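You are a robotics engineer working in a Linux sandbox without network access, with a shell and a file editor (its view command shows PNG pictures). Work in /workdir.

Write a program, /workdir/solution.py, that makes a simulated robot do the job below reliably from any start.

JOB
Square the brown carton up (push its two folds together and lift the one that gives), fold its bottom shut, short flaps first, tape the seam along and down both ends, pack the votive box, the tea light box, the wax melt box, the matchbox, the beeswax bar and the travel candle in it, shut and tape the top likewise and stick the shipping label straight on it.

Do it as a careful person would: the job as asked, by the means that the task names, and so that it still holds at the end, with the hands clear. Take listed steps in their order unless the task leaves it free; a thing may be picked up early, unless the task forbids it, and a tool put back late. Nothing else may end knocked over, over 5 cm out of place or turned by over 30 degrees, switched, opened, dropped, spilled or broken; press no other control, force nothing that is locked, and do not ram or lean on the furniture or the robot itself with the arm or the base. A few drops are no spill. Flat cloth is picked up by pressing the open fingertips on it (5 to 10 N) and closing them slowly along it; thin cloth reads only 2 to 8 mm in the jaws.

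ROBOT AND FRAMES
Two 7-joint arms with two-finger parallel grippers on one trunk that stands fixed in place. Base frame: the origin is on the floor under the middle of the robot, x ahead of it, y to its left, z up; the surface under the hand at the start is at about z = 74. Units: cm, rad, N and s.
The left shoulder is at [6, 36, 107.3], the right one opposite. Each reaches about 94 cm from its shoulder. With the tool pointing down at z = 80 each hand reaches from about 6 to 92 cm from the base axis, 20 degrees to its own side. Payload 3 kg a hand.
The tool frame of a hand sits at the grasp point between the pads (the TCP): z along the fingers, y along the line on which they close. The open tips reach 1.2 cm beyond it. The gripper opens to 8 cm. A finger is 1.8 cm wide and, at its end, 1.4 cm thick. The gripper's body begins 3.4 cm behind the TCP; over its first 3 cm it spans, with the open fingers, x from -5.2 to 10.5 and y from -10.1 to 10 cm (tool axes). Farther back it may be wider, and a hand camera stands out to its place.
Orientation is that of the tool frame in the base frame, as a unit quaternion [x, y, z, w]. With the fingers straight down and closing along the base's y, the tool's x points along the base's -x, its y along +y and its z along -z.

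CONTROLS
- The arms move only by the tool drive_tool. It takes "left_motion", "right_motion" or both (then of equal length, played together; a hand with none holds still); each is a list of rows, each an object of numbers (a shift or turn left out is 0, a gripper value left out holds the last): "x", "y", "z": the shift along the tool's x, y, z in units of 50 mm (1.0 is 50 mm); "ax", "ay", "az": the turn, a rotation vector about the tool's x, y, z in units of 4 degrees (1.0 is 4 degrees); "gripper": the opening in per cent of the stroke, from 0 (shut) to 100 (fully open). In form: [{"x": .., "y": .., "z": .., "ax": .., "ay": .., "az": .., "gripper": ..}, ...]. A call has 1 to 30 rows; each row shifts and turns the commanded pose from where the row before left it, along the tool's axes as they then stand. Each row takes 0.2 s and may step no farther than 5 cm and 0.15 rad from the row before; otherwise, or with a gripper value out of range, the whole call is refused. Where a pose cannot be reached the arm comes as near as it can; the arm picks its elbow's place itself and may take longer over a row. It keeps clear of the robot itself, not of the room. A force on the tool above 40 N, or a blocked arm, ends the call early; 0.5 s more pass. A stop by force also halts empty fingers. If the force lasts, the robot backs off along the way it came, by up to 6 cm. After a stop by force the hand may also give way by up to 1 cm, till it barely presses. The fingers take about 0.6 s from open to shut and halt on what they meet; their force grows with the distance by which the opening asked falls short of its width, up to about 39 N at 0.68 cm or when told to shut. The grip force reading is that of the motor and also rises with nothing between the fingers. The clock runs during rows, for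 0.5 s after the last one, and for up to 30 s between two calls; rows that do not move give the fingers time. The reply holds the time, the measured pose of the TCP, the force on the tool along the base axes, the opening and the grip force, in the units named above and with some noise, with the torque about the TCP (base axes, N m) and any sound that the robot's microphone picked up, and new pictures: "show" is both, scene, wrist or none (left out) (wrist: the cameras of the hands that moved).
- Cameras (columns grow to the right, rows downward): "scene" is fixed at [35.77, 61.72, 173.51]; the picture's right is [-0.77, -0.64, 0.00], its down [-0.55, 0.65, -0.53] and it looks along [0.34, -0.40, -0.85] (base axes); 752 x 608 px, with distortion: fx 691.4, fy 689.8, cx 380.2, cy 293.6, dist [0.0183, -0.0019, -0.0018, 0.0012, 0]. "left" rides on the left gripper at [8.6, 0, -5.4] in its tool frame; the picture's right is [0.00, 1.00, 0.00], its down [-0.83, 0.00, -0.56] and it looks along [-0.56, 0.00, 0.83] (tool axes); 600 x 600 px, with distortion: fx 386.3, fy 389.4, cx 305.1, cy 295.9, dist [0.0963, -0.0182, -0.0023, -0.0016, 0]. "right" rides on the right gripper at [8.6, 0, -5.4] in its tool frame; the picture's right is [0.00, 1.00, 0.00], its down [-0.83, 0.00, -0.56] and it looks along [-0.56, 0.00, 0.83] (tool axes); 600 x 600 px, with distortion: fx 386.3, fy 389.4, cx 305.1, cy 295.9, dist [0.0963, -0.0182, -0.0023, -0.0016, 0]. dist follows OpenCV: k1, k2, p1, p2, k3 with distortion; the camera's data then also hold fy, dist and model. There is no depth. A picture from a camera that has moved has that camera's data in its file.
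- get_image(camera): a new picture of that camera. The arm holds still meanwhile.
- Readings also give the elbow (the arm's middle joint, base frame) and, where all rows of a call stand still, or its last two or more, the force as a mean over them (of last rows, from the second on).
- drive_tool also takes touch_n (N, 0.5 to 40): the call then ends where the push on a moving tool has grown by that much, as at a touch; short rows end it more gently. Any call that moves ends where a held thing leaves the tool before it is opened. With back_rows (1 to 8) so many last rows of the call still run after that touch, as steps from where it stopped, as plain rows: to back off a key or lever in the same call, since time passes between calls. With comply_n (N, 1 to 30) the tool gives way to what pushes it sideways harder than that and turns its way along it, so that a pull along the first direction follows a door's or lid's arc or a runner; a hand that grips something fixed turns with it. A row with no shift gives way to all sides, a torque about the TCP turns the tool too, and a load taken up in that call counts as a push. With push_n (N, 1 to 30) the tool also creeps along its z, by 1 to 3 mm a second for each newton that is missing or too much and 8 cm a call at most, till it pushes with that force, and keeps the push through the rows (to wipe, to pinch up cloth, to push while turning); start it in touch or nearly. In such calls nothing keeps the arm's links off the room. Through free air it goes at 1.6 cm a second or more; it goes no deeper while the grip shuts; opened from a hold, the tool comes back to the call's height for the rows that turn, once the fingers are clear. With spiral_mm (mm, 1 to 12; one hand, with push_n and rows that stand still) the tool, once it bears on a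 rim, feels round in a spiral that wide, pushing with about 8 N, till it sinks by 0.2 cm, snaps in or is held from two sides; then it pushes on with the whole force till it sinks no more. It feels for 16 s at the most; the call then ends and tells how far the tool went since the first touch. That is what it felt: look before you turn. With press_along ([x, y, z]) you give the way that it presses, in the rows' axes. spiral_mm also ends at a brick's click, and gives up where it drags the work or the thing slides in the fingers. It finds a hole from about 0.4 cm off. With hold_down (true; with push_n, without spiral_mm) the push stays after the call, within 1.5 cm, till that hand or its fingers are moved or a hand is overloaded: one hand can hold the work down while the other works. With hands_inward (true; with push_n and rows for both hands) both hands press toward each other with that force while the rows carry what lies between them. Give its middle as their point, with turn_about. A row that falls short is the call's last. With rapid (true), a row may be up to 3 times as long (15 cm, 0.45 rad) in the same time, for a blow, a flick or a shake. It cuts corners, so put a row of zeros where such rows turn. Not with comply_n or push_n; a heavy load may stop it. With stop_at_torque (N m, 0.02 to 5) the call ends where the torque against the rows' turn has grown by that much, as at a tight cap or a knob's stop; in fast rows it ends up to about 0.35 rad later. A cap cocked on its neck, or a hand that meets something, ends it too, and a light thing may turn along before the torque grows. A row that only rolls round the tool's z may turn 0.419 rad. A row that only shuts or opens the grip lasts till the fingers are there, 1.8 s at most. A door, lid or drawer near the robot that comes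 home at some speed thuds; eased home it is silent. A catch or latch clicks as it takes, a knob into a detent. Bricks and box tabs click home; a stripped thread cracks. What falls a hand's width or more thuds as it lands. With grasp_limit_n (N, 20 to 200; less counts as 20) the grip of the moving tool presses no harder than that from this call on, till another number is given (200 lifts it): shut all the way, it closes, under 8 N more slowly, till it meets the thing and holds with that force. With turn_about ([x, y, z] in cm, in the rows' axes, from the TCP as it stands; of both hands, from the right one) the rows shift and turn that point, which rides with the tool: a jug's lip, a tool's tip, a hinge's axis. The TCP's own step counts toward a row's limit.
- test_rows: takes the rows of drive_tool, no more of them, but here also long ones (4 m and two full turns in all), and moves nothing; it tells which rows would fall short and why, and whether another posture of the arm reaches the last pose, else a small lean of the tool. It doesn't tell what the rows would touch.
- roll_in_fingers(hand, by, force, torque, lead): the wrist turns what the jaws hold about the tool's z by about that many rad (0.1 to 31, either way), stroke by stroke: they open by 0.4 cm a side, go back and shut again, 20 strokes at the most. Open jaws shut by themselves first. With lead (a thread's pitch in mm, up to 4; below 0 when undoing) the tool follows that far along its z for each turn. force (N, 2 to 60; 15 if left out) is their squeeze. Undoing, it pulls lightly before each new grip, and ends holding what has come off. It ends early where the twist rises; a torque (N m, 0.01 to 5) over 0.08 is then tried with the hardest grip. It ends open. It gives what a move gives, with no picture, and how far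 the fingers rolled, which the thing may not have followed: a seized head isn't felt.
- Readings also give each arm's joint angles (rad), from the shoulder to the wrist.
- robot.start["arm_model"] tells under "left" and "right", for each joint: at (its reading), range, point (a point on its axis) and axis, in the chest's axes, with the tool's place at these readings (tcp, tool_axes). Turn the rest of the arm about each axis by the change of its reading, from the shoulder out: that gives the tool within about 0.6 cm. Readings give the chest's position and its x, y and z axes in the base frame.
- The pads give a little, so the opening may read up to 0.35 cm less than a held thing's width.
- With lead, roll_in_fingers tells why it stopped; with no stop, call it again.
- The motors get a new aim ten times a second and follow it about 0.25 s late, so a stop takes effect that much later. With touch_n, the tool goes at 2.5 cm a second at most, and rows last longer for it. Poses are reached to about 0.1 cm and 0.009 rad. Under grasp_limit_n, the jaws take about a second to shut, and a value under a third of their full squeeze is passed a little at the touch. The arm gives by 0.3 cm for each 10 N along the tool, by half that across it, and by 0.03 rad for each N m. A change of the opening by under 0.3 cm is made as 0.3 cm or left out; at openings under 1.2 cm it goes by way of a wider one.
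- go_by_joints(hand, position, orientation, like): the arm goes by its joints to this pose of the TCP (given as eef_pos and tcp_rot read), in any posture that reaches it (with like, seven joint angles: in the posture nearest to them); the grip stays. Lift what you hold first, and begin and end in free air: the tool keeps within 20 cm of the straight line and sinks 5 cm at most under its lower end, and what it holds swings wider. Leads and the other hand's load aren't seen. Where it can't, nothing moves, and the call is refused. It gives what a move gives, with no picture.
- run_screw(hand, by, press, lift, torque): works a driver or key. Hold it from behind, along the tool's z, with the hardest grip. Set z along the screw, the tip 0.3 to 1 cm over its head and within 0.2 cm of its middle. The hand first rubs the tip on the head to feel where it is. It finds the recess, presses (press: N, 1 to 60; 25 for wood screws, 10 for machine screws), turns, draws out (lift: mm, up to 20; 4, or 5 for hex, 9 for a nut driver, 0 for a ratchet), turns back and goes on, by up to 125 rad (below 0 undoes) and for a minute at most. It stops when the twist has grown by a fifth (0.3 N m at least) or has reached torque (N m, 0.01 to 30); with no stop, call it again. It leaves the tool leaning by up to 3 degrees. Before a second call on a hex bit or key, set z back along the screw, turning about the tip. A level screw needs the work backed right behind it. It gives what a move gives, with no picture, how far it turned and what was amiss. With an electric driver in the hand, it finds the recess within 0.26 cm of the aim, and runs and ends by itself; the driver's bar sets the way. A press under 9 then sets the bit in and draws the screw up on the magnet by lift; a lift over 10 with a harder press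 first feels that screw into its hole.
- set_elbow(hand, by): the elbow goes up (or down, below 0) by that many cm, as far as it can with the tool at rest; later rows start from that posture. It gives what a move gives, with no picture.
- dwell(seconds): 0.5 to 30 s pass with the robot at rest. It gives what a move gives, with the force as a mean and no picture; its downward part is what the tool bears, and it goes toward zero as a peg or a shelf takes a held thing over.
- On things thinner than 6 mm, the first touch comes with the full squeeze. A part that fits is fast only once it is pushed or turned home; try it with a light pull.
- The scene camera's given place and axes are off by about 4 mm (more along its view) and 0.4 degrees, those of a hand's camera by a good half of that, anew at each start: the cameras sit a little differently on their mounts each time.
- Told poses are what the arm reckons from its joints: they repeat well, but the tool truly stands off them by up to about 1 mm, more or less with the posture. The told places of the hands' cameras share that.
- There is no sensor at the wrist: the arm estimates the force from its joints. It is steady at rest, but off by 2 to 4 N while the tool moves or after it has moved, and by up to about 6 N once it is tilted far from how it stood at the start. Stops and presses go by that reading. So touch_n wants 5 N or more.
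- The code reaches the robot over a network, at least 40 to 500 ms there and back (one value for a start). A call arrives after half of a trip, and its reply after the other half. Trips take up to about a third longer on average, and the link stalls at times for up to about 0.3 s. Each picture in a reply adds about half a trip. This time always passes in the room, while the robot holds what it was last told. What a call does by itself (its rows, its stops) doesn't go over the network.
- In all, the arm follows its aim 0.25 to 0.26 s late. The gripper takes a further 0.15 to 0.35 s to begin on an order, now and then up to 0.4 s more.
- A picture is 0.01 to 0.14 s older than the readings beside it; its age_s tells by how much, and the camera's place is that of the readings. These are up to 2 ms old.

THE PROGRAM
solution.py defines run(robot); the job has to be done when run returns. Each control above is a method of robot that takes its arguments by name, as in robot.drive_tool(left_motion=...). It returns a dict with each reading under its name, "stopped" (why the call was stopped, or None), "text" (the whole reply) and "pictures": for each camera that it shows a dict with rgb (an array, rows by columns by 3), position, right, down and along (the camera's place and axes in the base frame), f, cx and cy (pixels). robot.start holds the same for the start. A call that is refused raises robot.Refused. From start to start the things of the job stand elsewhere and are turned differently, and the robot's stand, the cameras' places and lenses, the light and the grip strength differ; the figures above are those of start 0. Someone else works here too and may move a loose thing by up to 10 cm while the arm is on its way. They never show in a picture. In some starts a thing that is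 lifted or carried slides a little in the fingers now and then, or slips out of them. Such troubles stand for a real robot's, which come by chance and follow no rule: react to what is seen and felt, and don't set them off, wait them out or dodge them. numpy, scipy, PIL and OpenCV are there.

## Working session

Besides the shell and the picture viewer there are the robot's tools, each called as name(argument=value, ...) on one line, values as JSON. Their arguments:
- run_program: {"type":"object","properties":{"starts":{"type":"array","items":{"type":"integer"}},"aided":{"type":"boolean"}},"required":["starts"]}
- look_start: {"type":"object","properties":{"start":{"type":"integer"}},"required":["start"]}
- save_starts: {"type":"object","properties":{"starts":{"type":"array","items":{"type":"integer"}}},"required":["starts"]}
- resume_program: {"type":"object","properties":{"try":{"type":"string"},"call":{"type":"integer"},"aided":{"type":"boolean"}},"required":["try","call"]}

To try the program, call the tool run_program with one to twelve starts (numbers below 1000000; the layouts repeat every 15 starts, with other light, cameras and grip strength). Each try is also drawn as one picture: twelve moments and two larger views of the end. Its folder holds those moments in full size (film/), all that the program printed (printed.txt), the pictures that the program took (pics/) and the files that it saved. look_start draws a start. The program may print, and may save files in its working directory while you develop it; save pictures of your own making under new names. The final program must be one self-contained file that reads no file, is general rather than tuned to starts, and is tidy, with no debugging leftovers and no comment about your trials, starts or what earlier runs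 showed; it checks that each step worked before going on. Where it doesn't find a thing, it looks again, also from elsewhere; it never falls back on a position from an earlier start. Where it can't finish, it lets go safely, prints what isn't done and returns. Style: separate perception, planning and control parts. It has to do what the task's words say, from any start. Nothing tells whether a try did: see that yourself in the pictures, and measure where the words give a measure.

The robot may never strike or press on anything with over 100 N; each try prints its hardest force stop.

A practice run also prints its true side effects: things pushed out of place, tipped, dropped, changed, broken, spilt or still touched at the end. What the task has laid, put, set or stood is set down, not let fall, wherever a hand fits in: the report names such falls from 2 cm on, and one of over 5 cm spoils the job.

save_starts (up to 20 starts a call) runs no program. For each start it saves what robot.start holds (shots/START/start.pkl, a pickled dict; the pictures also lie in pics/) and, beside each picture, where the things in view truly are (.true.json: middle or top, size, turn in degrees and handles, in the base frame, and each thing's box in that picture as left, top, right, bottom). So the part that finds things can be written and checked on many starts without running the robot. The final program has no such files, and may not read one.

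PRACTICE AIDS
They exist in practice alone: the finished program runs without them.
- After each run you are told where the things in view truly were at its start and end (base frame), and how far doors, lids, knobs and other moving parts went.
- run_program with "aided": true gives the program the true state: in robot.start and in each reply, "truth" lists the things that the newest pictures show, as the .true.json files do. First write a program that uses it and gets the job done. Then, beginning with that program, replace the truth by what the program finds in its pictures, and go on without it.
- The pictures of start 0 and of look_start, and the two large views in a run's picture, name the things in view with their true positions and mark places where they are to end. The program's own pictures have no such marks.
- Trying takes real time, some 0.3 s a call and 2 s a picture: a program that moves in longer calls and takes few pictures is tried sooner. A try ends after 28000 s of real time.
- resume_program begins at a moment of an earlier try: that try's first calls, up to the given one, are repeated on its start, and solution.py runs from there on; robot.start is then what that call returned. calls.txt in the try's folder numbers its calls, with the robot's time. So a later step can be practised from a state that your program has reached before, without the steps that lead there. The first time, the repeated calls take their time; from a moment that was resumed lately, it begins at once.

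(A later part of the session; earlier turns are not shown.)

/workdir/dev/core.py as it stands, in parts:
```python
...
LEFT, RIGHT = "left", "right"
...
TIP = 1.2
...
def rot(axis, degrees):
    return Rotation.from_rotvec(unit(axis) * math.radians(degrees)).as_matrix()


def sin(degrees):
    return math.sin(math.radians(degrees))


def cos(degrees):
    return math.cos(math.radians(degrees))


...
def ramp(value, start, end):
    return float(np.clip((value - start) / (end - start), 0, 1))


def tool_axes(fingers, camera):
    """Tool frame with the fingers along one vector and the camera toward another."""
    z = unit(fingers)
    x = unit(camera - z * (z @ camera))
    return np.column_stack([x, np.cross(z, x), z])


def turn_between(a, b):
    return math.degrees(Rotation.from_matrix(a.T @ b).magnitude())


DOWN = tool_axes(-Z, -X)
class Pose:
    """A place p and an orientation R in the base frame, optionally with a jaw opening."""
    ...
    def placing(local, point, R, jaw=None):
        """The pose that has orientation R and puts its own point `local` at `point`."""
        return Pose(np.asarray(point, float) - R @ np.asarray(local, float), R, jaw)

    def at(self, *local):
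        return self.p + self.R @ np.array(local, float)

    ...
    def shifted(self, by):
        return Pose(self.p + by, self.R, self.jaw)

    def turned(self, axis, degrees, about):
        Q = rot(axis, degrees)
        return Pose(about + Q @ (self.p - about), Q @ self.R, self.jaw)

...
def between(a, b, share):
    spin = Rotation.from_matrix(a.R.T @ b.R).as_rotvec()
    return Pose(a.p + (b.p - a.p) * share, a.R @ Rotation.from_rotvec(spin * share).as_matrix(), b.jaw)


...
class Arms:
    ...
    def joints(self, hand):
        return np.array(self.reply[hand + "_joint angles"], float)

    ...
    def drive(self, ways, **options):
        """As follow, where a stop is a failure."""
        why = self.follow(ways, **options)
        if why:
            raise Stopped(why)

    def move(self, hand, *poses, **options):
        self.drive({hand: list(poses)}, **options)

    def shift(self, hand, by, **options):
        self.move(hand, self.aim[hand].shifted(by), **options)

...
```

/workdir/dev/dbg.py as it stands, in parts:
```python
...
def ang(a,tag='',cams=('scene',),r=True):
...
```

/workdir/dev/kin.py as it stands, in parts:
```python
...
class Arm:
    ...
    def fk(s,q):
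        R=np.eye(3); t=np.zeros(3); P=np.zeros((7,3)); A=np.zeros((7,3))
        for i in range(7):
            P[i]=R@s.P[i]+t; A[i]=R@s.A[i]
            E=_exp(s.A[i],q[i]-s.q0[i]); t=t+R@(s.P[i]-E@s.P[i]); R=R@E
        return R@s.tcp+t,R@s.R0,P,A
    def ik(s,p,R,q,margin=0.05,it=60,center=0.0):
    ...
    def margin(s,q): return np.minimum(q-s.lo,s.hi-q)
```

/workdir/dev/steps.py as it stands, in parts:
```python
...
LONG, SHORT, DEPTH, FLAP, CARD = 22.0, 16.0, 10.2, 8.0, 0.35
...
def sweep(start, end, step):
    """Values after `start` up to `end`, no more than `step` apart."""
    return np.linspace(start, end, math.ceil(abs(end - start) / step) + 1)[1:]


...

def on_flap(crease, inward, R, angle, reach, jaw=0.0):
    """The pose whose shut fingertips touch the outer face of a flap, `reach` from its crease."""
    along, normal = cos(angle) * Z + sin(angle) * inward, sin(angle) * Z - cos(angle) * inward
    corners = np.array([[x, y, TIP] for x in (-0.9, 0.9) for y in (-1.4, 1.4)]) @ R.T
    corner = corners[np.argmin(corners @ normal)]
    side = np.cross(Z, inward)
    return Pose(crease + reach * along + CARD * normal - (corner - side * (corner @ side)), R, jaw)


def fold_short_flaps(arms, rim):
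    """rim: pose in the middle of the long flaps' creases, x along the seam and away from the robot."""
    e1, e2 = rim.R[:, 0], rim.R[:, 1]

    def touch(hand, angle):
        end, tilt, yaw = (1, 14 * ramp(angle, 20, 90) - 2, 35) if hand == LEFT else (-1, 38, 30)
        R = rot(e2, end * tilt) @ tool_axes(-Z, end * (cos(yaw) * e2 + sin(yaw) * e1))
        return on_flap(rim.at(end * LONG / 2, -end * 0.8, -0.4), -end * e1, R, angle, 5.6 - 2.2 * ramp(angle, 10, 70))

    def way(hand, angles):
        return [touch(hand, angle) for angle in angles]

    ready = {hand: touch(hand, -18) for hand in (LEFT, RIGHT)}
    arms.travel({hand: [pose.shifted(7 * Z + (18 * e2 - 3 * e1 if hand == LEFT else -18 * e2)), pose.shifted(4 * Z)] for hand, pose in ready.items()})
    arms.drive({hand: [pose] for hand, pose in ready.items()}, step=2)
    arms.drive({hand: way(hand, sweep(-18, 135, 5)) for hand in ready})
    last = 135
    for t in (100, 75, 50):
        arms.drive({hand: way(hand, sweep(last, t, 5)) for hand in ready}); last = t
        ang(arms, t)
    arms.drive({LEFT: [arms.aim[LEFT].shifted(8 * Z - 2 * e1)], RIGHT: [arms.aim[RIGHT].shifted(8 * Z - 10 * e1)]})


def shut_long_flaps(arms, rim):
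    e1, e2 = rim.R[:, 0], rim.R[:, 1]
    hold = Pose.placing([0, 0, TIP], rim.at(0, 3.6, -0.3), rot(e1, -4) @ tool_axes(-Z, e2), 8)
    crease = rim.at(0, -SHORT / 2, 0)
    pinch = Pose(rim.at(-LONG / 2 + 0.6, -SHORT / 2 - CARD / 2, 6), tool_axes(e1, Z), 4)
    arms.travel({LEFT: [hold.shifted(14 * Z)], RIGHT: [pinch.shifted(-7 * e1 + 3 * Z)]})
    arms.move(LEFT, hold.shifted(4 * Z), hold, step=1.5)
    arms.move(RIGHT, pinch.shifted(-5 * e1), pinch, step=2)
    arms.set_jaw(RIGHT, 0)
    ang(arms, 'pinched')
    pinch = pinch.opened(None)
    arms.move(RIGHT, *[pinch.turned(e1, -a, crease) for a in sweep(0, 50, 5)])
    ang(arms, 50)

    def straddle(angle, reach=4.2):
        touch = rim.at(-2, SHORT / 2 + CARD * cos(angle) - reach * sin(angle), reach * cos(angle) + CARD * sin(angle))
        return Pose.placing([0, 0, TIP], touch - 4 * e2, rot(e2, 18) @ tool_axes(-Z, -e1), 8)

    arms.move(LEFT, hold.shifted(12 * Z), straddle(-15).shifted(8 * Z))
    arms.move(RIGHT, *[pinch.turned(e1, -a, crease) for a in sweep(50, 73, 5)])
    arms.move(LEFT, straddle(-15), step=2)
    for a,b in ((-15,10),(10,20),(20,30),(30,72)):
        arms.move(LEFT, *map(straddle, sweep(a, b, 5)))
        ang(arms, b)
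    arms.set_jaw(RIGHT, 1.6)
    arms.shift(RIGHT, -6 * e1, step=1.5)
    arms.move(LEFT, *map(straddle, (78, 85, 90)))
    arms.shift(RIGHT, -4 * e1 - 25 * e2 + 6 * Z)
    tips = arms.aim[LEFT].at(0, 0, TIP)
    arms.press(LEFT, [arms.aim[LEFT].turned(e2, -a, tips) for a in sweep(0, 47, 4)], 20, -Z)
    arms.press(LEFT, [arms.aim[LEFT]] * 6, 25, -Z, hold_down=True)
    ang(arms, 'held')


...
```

```bash
cd /workdir; python3 - <<'E'
s=open('dev/steps.py').read()
i=s.index("def on_flap"); j=s.index("def fold_short_flaps")
s=s[:i]+'''def on_flap(crease, inward, R, angle, reach):
    """The pose whose shut fingertips touch the outer face of a flap, `reach` from its crease."""
    along, normal = cos(angle) * Z + sin(angle) * inward, sin(angle) * Z - cos(angle) * inward
    bulge = np.abs(normal @ R[:, :2]) @ [0.9, 1.4]
    return Pose.placing([0, 0, TIP], crease + reach * along + (CARD + bulge) * normal, R, 0)


'''+s[j:]
s=s.replace("5.6 - 2.2 * ramp(angle, 10, 70))","5.4 - 1.0 * ramp(angle, 10, 70))")
s=s.replace("""    last = 135
    for t in (100, 75, 50):
        arms.drive({hand: way(hand, sweep(last, t, 5)) for hand in ready}); last = t
        ang(arms, t)
""","""    ang(arms, 135)
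    arms.drive({hand: way(hand, sweep(135, 55, 6)) for hand in ready})
""")
s=s.replace("""    for a,b in ((-15,10),(10,20),(20,30),(30,72)):
        arms.move(LEFT, *map(straddle, sweep(a, b, 5)))
        ang(arms, b)
""","""    arms.move(LEFT, *map(straddle, sweep(-15, 72, 5)))
""")
s=s.replace("""    arms.shift(RIGHT, -4 * e1 - 25 * e2 + 6 * Z)
""","""    level = Pose(arms.aim[RIGHT].p - 3 * e1 - 20 * e2 + 4 * Z, pinch.R)
    arms.move(RIGHT, level); jt(arms)
    arms.move(RIGHT, Pose(level.p + 6 * e1 + 4 * Z, tool_axes(-Z, e1))); jt(arms)
""")
s=s.replace("    ang(arms, 'pinched')\n","    ang(arms, 'pinched'); jt(arms)\n").replace("    ang(arms, 50)\n","    jt(arms)\n")
open('dev/steps.py','w').write(s)
E
cat >> dev/dbg.py <<'E'
def jt(a): print('   q',*[h[0]+str(np.round(np.degrees(a.joints(h))).astype(int).tolist()) for h in (LEFT,RIGHT)])
E
cat > dev/t.py <<'E'
from steps import *
import kin,pickle
st=pickle.load(open('/workdir/shots/1/start.pkl','rb'))
A={h:kin.Arm(st,h) for h in (LEFT,RIGHT)}
print(np.degrees(A[RIGHT].lo).round(),np.degrees(A[RIGHT].hi).round())
rim=Pose([63,10,92.2],rot(Z,0)); e1,e2=X,Y
crease = rim.at(0, -SHORT / 2, 0)
rng=np.random.default_rng(0)
def sols(h,P,n=40):
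    o=[]
    for k in range(n):
        q,e,a=A[h].ik(P.p,P.R,rng.uniform(A[h].lo,A[h].hi)*0.6+0.2*(A[h].lo+A[h].hi),center=0.1,it=80)
        if e<0.1 and a<0.5: o.append((round(np.degrees(A[h].margin(q).min())),np.degrees(q).round().astype(int).tolist(),A[h].fk(q)[2][3].round().tolist()))
    o.sort(reverse=True); u=[]
    for s in o:
        if all(np.abs(np.array(s[1])-t[1]).max()>35 for t in u): u.append(s)
    return u[:4]
for nm,R in (('camup',tool_axes(e1,Z)),('camdown',tool_axes(e1,-Z))):
  for a in (0,72):
    P=Pose(rim.at(-10.4,-8.2,6),R).turned(e1,-a,crease); print(nm,a); [print('  ',s) for s in sols(RIGHT,P)]
E
cd dev; python3 t.py
```

```text
[-164.  -99. -164.    6. -164.  -33. -209.] [164.  99. 164. 174. 164. 179. 119.]
camup 0
   (44, [-57, -54, 103, 130, -105, 31, -7], [-2.0, -9.0, 124.0])
   (41, [94, 22, -42, 133, -118, 62, -19], [10.0, -18.0, 134.0])
   (39, [41, 16, 12, 135, -125, 75, -26], [17.0, -24.0, 135.0])
   (32, [4, 23, 49, 136, -132, 85, -33], [23.0, -28.0, 134.0])
camup 72
   (52, [106, 43, -54, 122, -104, 49, -88], [5.0, -10.0, 127.0])
   (47, [69, 28, -13, 123, -117, 70, -95], [15.0, -16.0, 132.0])
   (35, [25, 31, 34, 125, -129, 86, -104], [24.0, -22.0, 131.0])
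   (32, [-59, -67, 106, 121, -88, 26, -85], [-3.0, -6.0, 117.0])
camdown 0
   (24, [127, 75, -85, 128, -98, 13, -180], [-6.0, -6.0, 115.0])
   (17, [116, 38, -67, 131, -110, 45, -192], [3.0, -13.0, 130.0])
   (10, [121, 89, -66, 125, 88, -21, 14], [-4.0, -5.0, 105.0])
   (10, [-58, -89, 114, 125, 88, -20, 14], [-4.0, -5.0, 104.0])
camdown 72
   (40, [38, 28, 20, 125, -124, 81, 79], [21.0, -20.0, 131.0])
   (33, [73, 28, -17, 123, -115, 69, 86], [15.0, -16.0, 131.0])
   (26, [-69, -48, 120, 121, -100, 44, 93], [3.0, -9.0, 125.0])
   (11, [-54, -88, 97, 123, -66, 7, 87], [-6.0, -6.0, 107.0])
```

```bash
cd /workdir; cat >> dev/kin.py <<'E'
def track(arm,poses,q,center=0.02):
    from core import between,turn_between
    out=[]
    for a,b in zip(poses,poses[1:]):
        n=int(max(np.linalg.norm(a.p-b.p)/2,turn_between(a.R,b.R)/4))+1; m=99; err=0
        for k in range(n):
            P=between(a,b,(k+1)/n); q,e,an=arm.ik(P.p,P.R,q,it=12,center=center); mm=np.degrees(arm.margin(q)); err=max(err,e)
            if mm.min()<m: m=mm.min(); j=mm.argmin()+1
        out.append(f'{np.degrees(q).round().astype(int).tolist()} m{m:.0f}@{j} e{err:.1f}')
    return out
E
cat > dev/t.py <<'E'
from steps import *
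import kin,pickle
st=pickle.load(open('/workdir/shots/1/start.pkl','rb'))
A={h:kin.Arm(st,h) for h in (LEFT,RIGHT)}
for y0 in (7,17):
  rim=Pose([63,y0,92.2],rot(Z,0)); e1,e2=X,Y
  crease = rim.at(0, -SHORT / 2, 0)
  P=Pose(rim.at(-10.4,-8.2,6),tool_axes(e1,Z)).turned(e1,-72,crease)
  q,_,_=A[RIGHT].ik(P.p,P.R,np.radians([41,28,13,123,-120,75,-95]))
  b=P.shifted(-6*e1); G=Pose([68,-20,96],DOWN)
  for way in ([b,Pose(b.p-25*e2-4*e1+6*Z,b.R),G],[b,Pose(b.p-12*e2+4*Z,b.R),G],[b,Pose(b.p-16*e2+4*Z,rot(Y,35)@b.R),G],[b,Pose(b.p-18*e2+6*Z,rot(Z,35)@rot(Y,35)@b.R),G]):
    print(*kin.track(A[RIGHT],[P]+way,q),sep='\n'); print()
E
cd dev; python3 t.py
```

```text
[47, 21, 15, 135, -119, 83, -96] m39@4 e0.0
[-17, -38, 66, 171, -130, 48, -67] m3@4 e0.0
[161, -29, -155, 103, -161, -30, -194] m3@5 e8.2

[47, 21, 15, 135, -119, 83, -96] m39@4 e0.0
[42, 3, 10, 154, -125, 76, -91] m20@4 e0.0
[161, -29, -155, 103, -161, -30, -194] m3@5 e8.2

[47, 21, 15, 135, -119, 83, -96] m39@4 e0.0
[30, -11, 4, 152, -110, 29, -118] m22@4 e0.0
[26, 32, -17, 97, -161, -30, -181] m3@7 e6.9

[47, 21, 15, 135, -119, 83, -96] m39@4 e0.0
[84, -24, -63, 147, -160, 10, -115] m3@5 e0.0
[161, -29, -155, 103, -161, -30, -194] m3@5 e8.2

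[51, 32, 17, 118, -115, 85, -104] m45@5 e0.0
[43, -8, 12, 163, -122, 75, -92] m11@4 e0.0
[161, -29, -155, 103, -161, -30, -194] m3@5 e8.2

[51, 32, 17, 118, -115, 85, -104] m45@5 e0.0
[46, 13, 14, 140, -118, 79, -98] m34@4 e0.0
[26, 32, -17, 97, -161, -30, -181] m3@5 e6.9

[51, 32, 17, 118, -115, 85, -104] m45@5 e0.0
[33, -1, 13, 141, -97, 36, -123] m33@4 e0.0
[26, 32, -17, 97, -161, -30, -181] m3@7 e6.9

[51, 32, 17, 118, -115, 85, -104] m45@5 e0.0
[75, -5, -39, 137, -161, 9, -92] m3@5 e0.0
[161, -29, -155, 103, -161, -30, -194] m3@1 e8.2
```

```bash
cd /workdir; python3 - <<'E'
s=open('dev/steps.py').read()
s=s.replace("""    level = Pose(arms.aim[RIGHT].p - 3 * e1 - 20 * e2 + 4 * Z, pinch.R)
    arms.move(RIGHT, level); jt(arms)
    arms.move(RIGHT, Pose(level.p + 6 * e1 + 4 * Z, tool_axes(-Z, e1))); jt(arms)
""","""    level = Pose(arms.aim[RIGHT].p - 12 * e2 + 4 * Z, pinch.R)
    arms.move(RIGHT, level); jt(arms)
    arms.move(RIGHT, Pose(level.p + 4 * e1 - 12 * e2, rot(e2, -40) @ tool_axes(-Z, -e2))); jt(arms)
""")
open('dev/steps.py','w').write(s)
E
```

```text
(no output)
```

resume_program(try="035_start1", call=44, aided=true)

```text
start 1: the program ran to its end; ended at 268 s after 73 calls; force stops 0; side effects: pc carton front bottom is still touched; pc gun is still touched; picture: runs/040_start1/film.png
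truly, at the start (base frame, cm): brown carton middle [73.0, 18.0, 74.2], turned -90.0 degrees; votive box middle [73.2, 57.1, 76.1], turned 25.0 degrees; brown carton inside top [68.5, 18.0, 82.3], turned -90.0 degrees; tea light box middle [73.5, 46.4, 75.7], turned -29.0 degrees; wax melt box middle [85.4, 47.4, 75.4], turned -173.0 degrees; matchbox middle [67.3, 34.0, 74.9], turned -155.0 degrees; beeswax bar middle [86.1, 36.8, 75.1], turned -153.0 degrees; travel candle middle [65.2, 56.2, 75.8], turned 12.0 degrees; shipping label middle [77.5, -34.0, 81.5], turned -90.0 degrees; red tape gun middle [73.9, -19.1, 76.9], turned 10.0 degrees; brown carton right bottom flap middle [64.3, -1.0, 74.5], turned to -0.0 degrees (shut 90.0, open 0.0); brown carton right wall middle [73.0, -1.0, 74.5], turned to 2.0 degrees (shut 90.0, open 0.0); brown carton back bottom flap middle [63.9, 2.0, 75.1], turned to 0.0 degrees (shut 90.0, open 0.0); brown carton back wall middle [73.0, 2.0, 75.1], turned to 178.0 degrees (shut 90.0, open 0.0); brown carton right top flap middle [81.7, -1.0, 74.5], turned to -0.0 degrees (shut 90.0, open 0.0); brown carton back top flap middle [82.1, 2.0, 75.1], turned to 0.0 degrees (shut 90.0, open 0.0)
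truly, at the end (base frame, cm): brown carton middle [64.7, 15.0, 87.1], turned 168.0 degrees; votive box middle [73.2, 57.1, 76.1], turned 25.0 degrees; brown carton inside top [62.9, 7.0, 91.6], turned 168.0 degrees; tea light box middle [73.5, 46.4, 75.7], turned -29.0 degrees; wax melt box middle [85.4, 47.4, 75.4], turned -173.0 degrees; matchbox middle [67.3, 34.0, 74.9], turned -155.0 degrees; beeswax bar middle [86.1, 36.8, 75.1], turned -153.0 degrees; travel candle middle [65.2, 56.2, 75.8], turned 12.0 degrees; shipping label middle [77.5, -34.0, 81.5], turned -90.0 degrees; brown carton front bottom flap middle [63.8, 11.0, 92.2], turned to 90.3 degrees (shut 90.0, open 0.0); red tape gun middle [49.9, 9.5, 103.5], turned -12.0 degrees; brown carton left bottom flap middle [69.7, 5.6, 91.8], turned to 90.1 degrees (shut 90.0, open 0.0); brown carton right bottom flap middle [55.8, 8.5, 91.8], turned to 90.1 degrees (shut 90.0, open 0.0); brown carton back bottom flap middle [61.7, 3.0, 92.2], turned to 90.3 degrees (shut 90.0, open 0.0); brown carton left wall middle [73.7, 4.6, 87.1], turned to 88.9 degrees (shut 90.0, open 0.0); brown carton right wall middle [51.8, 9.4, 87.1], turned to 88.9 degrees (shut 90.0, open 0.0)
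truly, parts that move: brown carton right bottom flap turns from 90 (shut) to 0 (open) degrees: -0 at the start, -0 to 124.4 on the way, 90.1 at the end; brown carton right wall turns from 90 (shut) to 0 (open) degrees: 2 at the start, 2 to 89.2 on the way, 88.9 at the end; brown carton back bottom flap turns from 90 (shut) to 0 (open) degrees: 0 at the start, -1.5 to 90.3 on the way, 90.3 at the end; brown carton back wall turns from 90 (shut) to 0 (open) degrees: 178 at the start, 90.8 to 178 on the way, 91.1 at the end; brown carton right top flap turns from 90 (shut) to 0 (open) degrees: -0 at the start, -0 to 1.2 on the way, 1.2 at the end; brown carton back top flap turns from 90 (shut) to 0 (open) degrees: 0 at the start, 0 to 0 on the way, 0 at the end; brown carton left bottom flap turns from 90 (shut) to 0 (open) degrees: 0 at the start, 0 to 127.1 on the way, 90.1 at the end; brown carton front bottom flap turns from 90 (shut) to 0 (open) degrees: 0.3 at the start, -1.5 to 90.3 on the way, 90.3 at the end
e0.0/0 F1,2,24 w7.9 R 46.1,-16.1,98.1 e0.0/0 F-0,1,4 w1.6 
    C[64.6, 14.9, 87.1] y168 t90 babof=90 fbof=90 lbof=90 lw=89 rbof=90 rw=89
[62.75880923  6.90940996 92.4       ] -12.0
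[at gun] L 60.1,7.8,93.9 e0.0/0 F0,3,24 w7.9 R 70.0,-21.5,78.1 e0.1/0 F-1,-0,2 w6.0 
[12.42 -0.03 -5.52][wall] L 60.1,7.8,93.9 e0.0/0 F-1,3,25 w7.9 R 76.7,2.6,105.5 e0.0/0 F3,-4,-7 w2.2 
    C[64.6, 14.9, 87.1] y168 t90 rw=89
[11.87 -0.13 -0.67][edge] L 60.1,7.8,93.9 e0.0/0 F-0,3,25 w7.9 R 76.5,2.6,110.3 e0.0/0 F5,-2,-7 w2.2 ['heard: rip, rip']
    C[64.6, 14.9, 87.1] y168 t90 rw=89
[9.34 0.1  1.15][top] L 60.1,7.8,93.9 e0.0/0 F1,2,24 w7.9 R 75.0,3.0,111.9 e0.0/0 F2,-2,8 w2.2 
    C[64.6, 14.9, 87.1] y168 t90 rw=89
[4.98 0.18 1.16][run] L 60.1,7.8,93.9 e0.0/0 F1,3,25 w7.9 R 72.3,3.7,111.6 e0.0/0 F1,-3,7 w2.2 ['heard: rip, rip']
    C[64.6, 14.9, 87.1] y168 t90 rw=89
[4.87 0.22 1.17][side] L 64.1,13.0,93.9 e0.0/0 F-6,2,23 w8.0 R 72.3,3.7,111.6 e0.1/0 F0,-2,6 w2.2 
    C[64.6, 15.0, 87.1] y168 t90 lw=89 rw=89
[-2.4  -0.02  0.37][mid] L 64.1,13.0,93.9 e0.0/0 F-5,2,22 w8.0 R 54.0,7.4,110.4 e0.0/0 F-1,-3,10 w2.4 ['heard: rip']
    C[64.7, 15.0, 87.1] y168 t90 lw=89 rw=89
[-9.67 -0.23 -1.59][end] L 64.1,13.0,93.9 e0.0/0 F-6,2,23 w8.0 R 39.0,10.4,102.9 e0.0/0 F2,-4,2 w2.5 ['heard: rip, rip, rip, rip']
    C[64.7, 15.0, 87.1] y168 t90 lw=89 rw=89
[-13.15   0.11  -2.97][corner] L 64.1,13.0,93.9 e0.0/0 F-5,3,22 w8.0 R 35.6,11.3,101.4 e0.2/1 F-1,-2,4 w2.7 ['heard: rip']
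    C[64.7, 15.0, 87.1] y168 t90 lw=89 rw=89
[-10.     0.26  -8.4 ][down] L 64.1,13.0,93.9 e0.0/0 F-5,2,22 w8.0 R 38.3,10.9,95.5 e0.0/0 F-1,-2,8 w3.6 ['heard: rip, rip']
    C[64.7, 15.0, 87.1] y168 t90 lw=89 rw=89
[-10.05   0.06  -8.35][40] L 64.1,13.0,93.9 e0.0/0 F-5,3,23 w8.0 R 40.9,10.3,98.4 e0.0/0 F-2,-2,10 w3.9 ['heard: rip, rip']
    C[64.7, 15.0, 87.1] y168 t90 lw=89 rw=89
[-10.11   0.08  -8.07][50] L 64.1,13.0,93.9 e0.0/0 F-4,2,22 w8.0 R 43.2,9.8,100.4 e0.0/0 F-3,-1,13 w4.1 ['heard: rip']
    C[64.7, 15.0, 87.1] y168 t90 lw=89 rw=89
[-10.58   0.15  -7.53][60] L 64.1,13.0,93.9 e0.0/0 F-3,2,22 w8.0 R 45.5,9.3,102.3 e0.0/0 F-4,-1,20 w4.5 ['heard: rip']
    C[64.7, 15.0, 87.1] y168 t90 lw=89 rw=89
[-11.43   0.27  -6.74][70] L 64.1,13.0,93.9 e0.0/0 F-2,2,21 w8.0 R 47.6,8.9,104.0 e0.0/0 F-5,-1,32 w4.9 
    C[64.7, 15.0, 87.1] y168 t90 lw=89 rw=89
[-1.545e+01 -1.000e-02 -6.730e+00][away] L 64.1,13.0,93.9 e0.0/0 F-4,2,21 w8.0 R 44.0,9.6,104.1 e0.4/1 F2,-3,22 w5.0 ['heard: rip']
    C[64.7, 15.0, 87.1] y168 t90 lw=89 rw=89
```

```bash
cd /workdir
head -22 runs/040_start1/printed.txt | cut -c1-200; awk 'NR>=72 && NR<=96' runs/040_start1/calls.txt | tr '\n' ';'
```

```text
[135] L 69.4,6.5,91.4 e0.3/1 F-0,0,9 w0.0 R 55.5,9.3,91.4 e0.3/0 F-1,0,6 w0.0 
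    C[64.0, 16.0, 87.1] y171 t90 lbof=127 lw=88 rbof=124 rw=88
[short] L 68.3,6.5,104.5 e0.2/0 F-0,1,-1 w0.0 R 44.5,10.3,103.8 e0.1/0 F-1,0,3 w0.0 
    C[64.1, 16.0, 87.1] y171 t90 lbof=69 lw=87 rbof=68 rw=87
[pinched] L 63.0,11.5,93.2 e0.1/0 F1,-0,4 w8.0 R 50.9,1.5,98.2 e0.0/0 F-2,1,2 w0.3 
    C[64.1, 16.0, 87.1] y171 t90 lbof=91 lw=88 rbof=92 rw=88
   q l[-20, 30, 46, 111, -23, 49, -62] r[71, 18, -15, 132, -109, 74, -27]
   q l[-20, 30, 46, 111, -23, 49, -62] r[72, 26, -14, 123, -105, 74, -78]
   q l[-2, 34, 34, 94, -12, 75, 26] r[75, 8, -13, 147, -107, 80, -23]
   q l[-2, 34, 34, 94, -12, 75, 26] r[61, -18, -34, 155, -84, 31, 17]
[held] L 60.1,7.8,93.9 e0.0/0 F1,2,24 w7.9 R 46.1,-16.1,98.1 e0.0/0 F-0,1,4 w1.6 
    C[64.6, 14.9, 87.1] y168 t90 babof=90 fbof=90 lbof=90 lw=89 rbof=90 rw=89
[62.75880923  6.90940996 92.4       ] -12.0
[at gun] L 60.1,7.8,93.9 e0.0/0 F0,3,24 w7.9 R 70.0,-21.5,78.1 e0.1/0 F-1,-0,2 w6.0 
[12.42 -0.03 -5.52][wall] L 60.1,7.8,93.9 e0.0/0 F-1,3,25 w7.9 R 76.7,2.6,105.5 e0.0/0 F3,-4,-7 w2.2 
    C[64.6, 14.9, 87.1] y168 t90 rw=89
[11.87 -0.13 -0.67][edge] L 60.1,7.8,93.9 e0.0/0 F-0,3,25 w7.9 R 76.5,2.6,110.3 e0.0/0 F5,-2,-7 w2.2 ['heard: rip, rip']
    C[64.6, 14.9, 87.1] y168 t90 rw=89
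[9.34 0.1  1.15][top] L 60.1,7.8,93.9 e0.0/0 F1,2,24 w7.9 R 75.0,3.0,111.9 e0.0/0 F2,-2,8 w2.2 
    C[64.6, 14.9, 87.1] y168 t90 rw=89
[4.98 0.18 1.16][run] L 60.1,7.8,93.9 e0.0/0 F1,3,25 w7.9 R 72.3,3.7,111.6 e0.0/0 F1,-3,7 w2.2 ['heard: rip, rip']
    C[64.6, 14.9, 87.1] y168 t90 rw=89
72 174.9 s drive_tool;73 175.3 s get_image;74 175.8 s get_image;75 179.6 s drive_tool;76 181.0 s drive_tool;77 182.9 s drive_tool;78 184.6 s drive_tool;79 187.4 s drive_tool;80 194.3 s drive_tool;81 195.8 s drive_tool;82 196.8 s drive_tool;83 198.4 s drive_tool;84 201.4 s drive_tool;85 201.8 s get_image;86 205.5 s drive_tool;87 205.8 s get_image;88 209.0 s drive_tool;89 210.7 s drive_tool;90 211.1 s get_image;91 213.5 s drive_tool;92 213.9 s get_image;93 216.1 s drive_tool;94 221.7 s drive_tool;95 223.5 s drive_tool;96 225.3 s drive_tool;
```

```bash
cd /workdir; ls; ls dev; ls runs | tail -5; cat dev/core.py
```

```text
dev
pics
runs
shots
solution.py
start0
__pycache__
a.png
b.png
clear.py
core.py
dbg.py
kin.py
lib.py
m.png
m2.png
mont.py
steps.py
steps_old.py
sum.py
t.py
036_start1
037_start1
038_start1
039_start1
040_start1
import math

import cv2
import numpy as np
from scipy.spatial.transform import Rotation

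X, Y, Z = np.eye(3)
LEFT, RIGHT = "left", "right"
TABLE = 74.0
TIP = 1.2


class Failed(Exception):
    """A step of the job could not be done."""


def unit(v):
    v = np.asarray(v, float)
    return v / np.linalg.norm(v)


def rot(axis, degrees):
    return Rotation.from_rotvec(unit(axis) * math.radians(degrees)).as_matrix()


def sin(degrees):
    return math.sin(math.radians(degrees))


def cos(degrees):
    return math.cos(math.radians(degrees))


def heading(degrees):
    return np.array([cos(degrees), sin(degrees), 0.0])


def bearing(v):
    return math.degrees(math.atan2(v[1], v[0]))


def wrap(degrees, period=360.0):
    return (degrees + period / 2) % period - period / 2


def ramp(value, start, end):
    return float(np.clip((value - start) / (end - start), 0, 1))


def tool_axes(fingers, camera):
    """Tool frame with the fingers along one vector and the camera toward another."""
    z = unit(fingers)
    x = unit(camera - z * (z @ camera))
    return np.column_stack([x, np.cross(z, x), z])


def turn_between(a, b):
    return math.degrees(Rotation.from_matrix(a.T @ b).magnitude())


DOWN = tool_axes(-Z, -X)


class Pose:
    """A place p and an orientation R in the base frame, optionally with a jaw opening."""

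    def __init__(self, p, R, jaw=None):
        self.p, self.R, self.jaw = np.asarray(p, float), R, jaw

    @staticmethod
    def placing(local, point, R, jaw=None):
        """The pose that has orientation R and puts its own point `local` at `point`."""
        return Pose(np.asarray(point, float) - R @ np.asarray(local, float), R, jaw)

    def at(self, *local):
        return self.p + self.R @ np.array(local, float)

    def local(self, point):
        return (np.asarray(point, float) - self.p) @ self.R

    def shifted(self, by):
        return Pose(self.p + by, self.R, self.jaw)

    def turned(self, axis, degrees, about):
        Q = rot(axis, degrees)
        return Pose(about + Q @ (self.p - about), Q @ self.R, self.jaw)

    def opened(self, jaw):
        return Pose(self.p, self.R, jaw)

    def __mul__(self, other):
        return Pose(self.p + self.R @ other.p, self.R @ other.R, other.jaw)

    def inverse(self):
        return Pose(-self.p @ self.R, self.R.T)


def between(a, b, share):
    spin = Rotation.from_matrix(a.R.T @ b.R).as_rotvec()
    return Pose(a.p + (b.p - a.p) * share, a.R @ Rotation.from_rotvec(spin * share).as_matrix(), b.jaw)


class Stopped(Failed):
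    """A move ended early."""


class Arms:
    """Pose-level control of both hands on top of drive_tool."""

    def __init__(self, robot):
        self.robot, self.reply = robot, robot.start
        self.aim = {hand: self.pose(hand) for hand in (LEFT, RIGHT)}

    def pose(self, hand):
        return Pose(self.reply[hand + "_eef_pos"], Rotation.from_quat(self.reply[hand + "_tcp_rot"]).as_matrix())

    def force(self, hand):
        return np.array(self.reply[hand + "_force"], float)

    def jaw(self, hand):
        return self.reply[hand + "_gripper_width"]

    def joints(self, hand):
        return np.array(self.reply[hand + "_joint angles"], float)

    def forget_aim(self, hand):
        self.aim[hand] = self.pose(hand)

    def _rows(self, hand, poses):
        rows, last = [], self.aim[hand]
        for pose in poses:
            shift = last.local(pose.p) / 5
            spin = Rotation.from_matrix(last.R.T @ pose.R).as_rotvec() / math.radians(4)
            row = dict(zip(("x", "y", "z", "ax", "ay", "az"), map(float, np.r_[shift, spin])))
            if pose.jaw is not None:
                row["gripper"] = float(np.clip(pose.jaw * 12.5, 0, 100))
            rows.append(row)
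            last = pose
        return rows

    def _fill(self, ways, step, turn):
        """Subdivide the hands' waypoints alike, so that no row is longer than asked."""
        count = max(map(len, ways.values()))
        filled, last = {hand: [] for hand in ways}, dict(self.aim)
        for k in range(count):
            goal = {hand: way[min(k, len(way) - 1)] for hand, way in ways.items()}
            rows = max(math.ceil(max(np.linalg.norm(goal[h].p - last[h].p) / step,
                                     turn_between(last[h].R, goal[h].R) / turn, 1) - 1e-6) for h in ways)
            for hand in ways:
                filled[hand] += [between(last[hand], goal[hand], (i + 1) / rows) for i in range(rows)]
            last = goal
        return filled

    def follow(self, ways, step=4.0, turn=7.5, **options):
        """Drive each hand through its waypoints; gives why it stopped early, or None."""
        ways = self._fill(ways, step, turn)
        for first in range(0, len(next(iter(ways.values()))), 30):
            part = {hand: way[first:first + 30] for hand, way in ways.items()}
            self.reply = self.robot.drive_tool(**{h + "_motion": self._rows(h, w) for h, w in part.items()}, **options)
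            short = [line for line in self.reply["text"].splitlines() if "out of reach" in line]
            why = self.reply["stopped"] or (short[0] if short else None)
            for hand, way in part.items():
                self.aim[hand] = Pose(way[-1].p, way[-1].R)
                if why or "push_n" in options:
                    self.forget_aim(hand)
            if why:
                return why
        return None

    def drive(self, ways, **options):
        """As follow, where a stop is a failure."""
        why = self.follow(ways, **options)
        if why:
            raise Stopped(why)

    def move(self, hand, *poses, **options):
        self.drive({hand: list(poses)}, **options)

    def shift(self, hand, by, **options):
        self.move(hand, self.aim[hand].shifted(by), **options)

    def press(self, hand, poses, force, toward, **options):
        """Follow the poses while pushing in a base-frame direction."""
        along = [float(v) for v in self.aim[hand].R.T @ unit(toward)]
        self.move(hand, *poses, push_n=force, press_along=along, **options)

    def settle(self, goals, tolerance=0.12):
        """In free air: take out what the hands still miss of their goals."""
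        for hand in goals:
            self.forget_aim(hand)
        off = {h: [g] for h, g in goals.items()
               if np.linalg.norm(g.p - self.aim[h].p) > tolerance or turn_between(g.R, self.aim[h].R) > 0.6}
        if off:
            self.drive(off)
        for hand, goal in goals.items():
            if np.linalg.norm(goal.p - self.pose(hand).p) > 0.6 or turn_between(goal.R, self.pose(hand).R) > 3:
                self.forget_aim(hand)
                raise Stopped(f"the {hand} hand does not reach {np.round(goal.p)}")

    def travel(self, ways, **options):
        """A move through free air that ends exactly at its goals."""
        self.drive(ways, **options)
        self.settle({hand: way[-1] for hand, way in ways.items()})

    def set_jaw(self, hand, width, **options):
        self.follow({hand: [self.aim[hand].opened(width)]}, **options)

    def rest(self, seconds=0.5):
        self.reply = self.robot.dwell(seconds=seconds)

    def picture(self, camera):
        self.shot = self.robot.get_image(camera=camera)
        return self.shot["pictures"][camera]


SHOULDER = {LEFT: np.array([6.0, 36.0, 107.3]), RIGHT: np.array([6.0, -36.0, 107.3])}


def spare_reach(hand, pose):
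    """How much farther the arm could stretch at this pose."""
    along = pose.R[:, 2]
    wrist = pose.p - 21.0 * along - SHOULDER[hand]
    return 71.2 - math.hypot(np.linalg.norm(np.cross(wrist, along)) - 8.8, wrist @ along)
```

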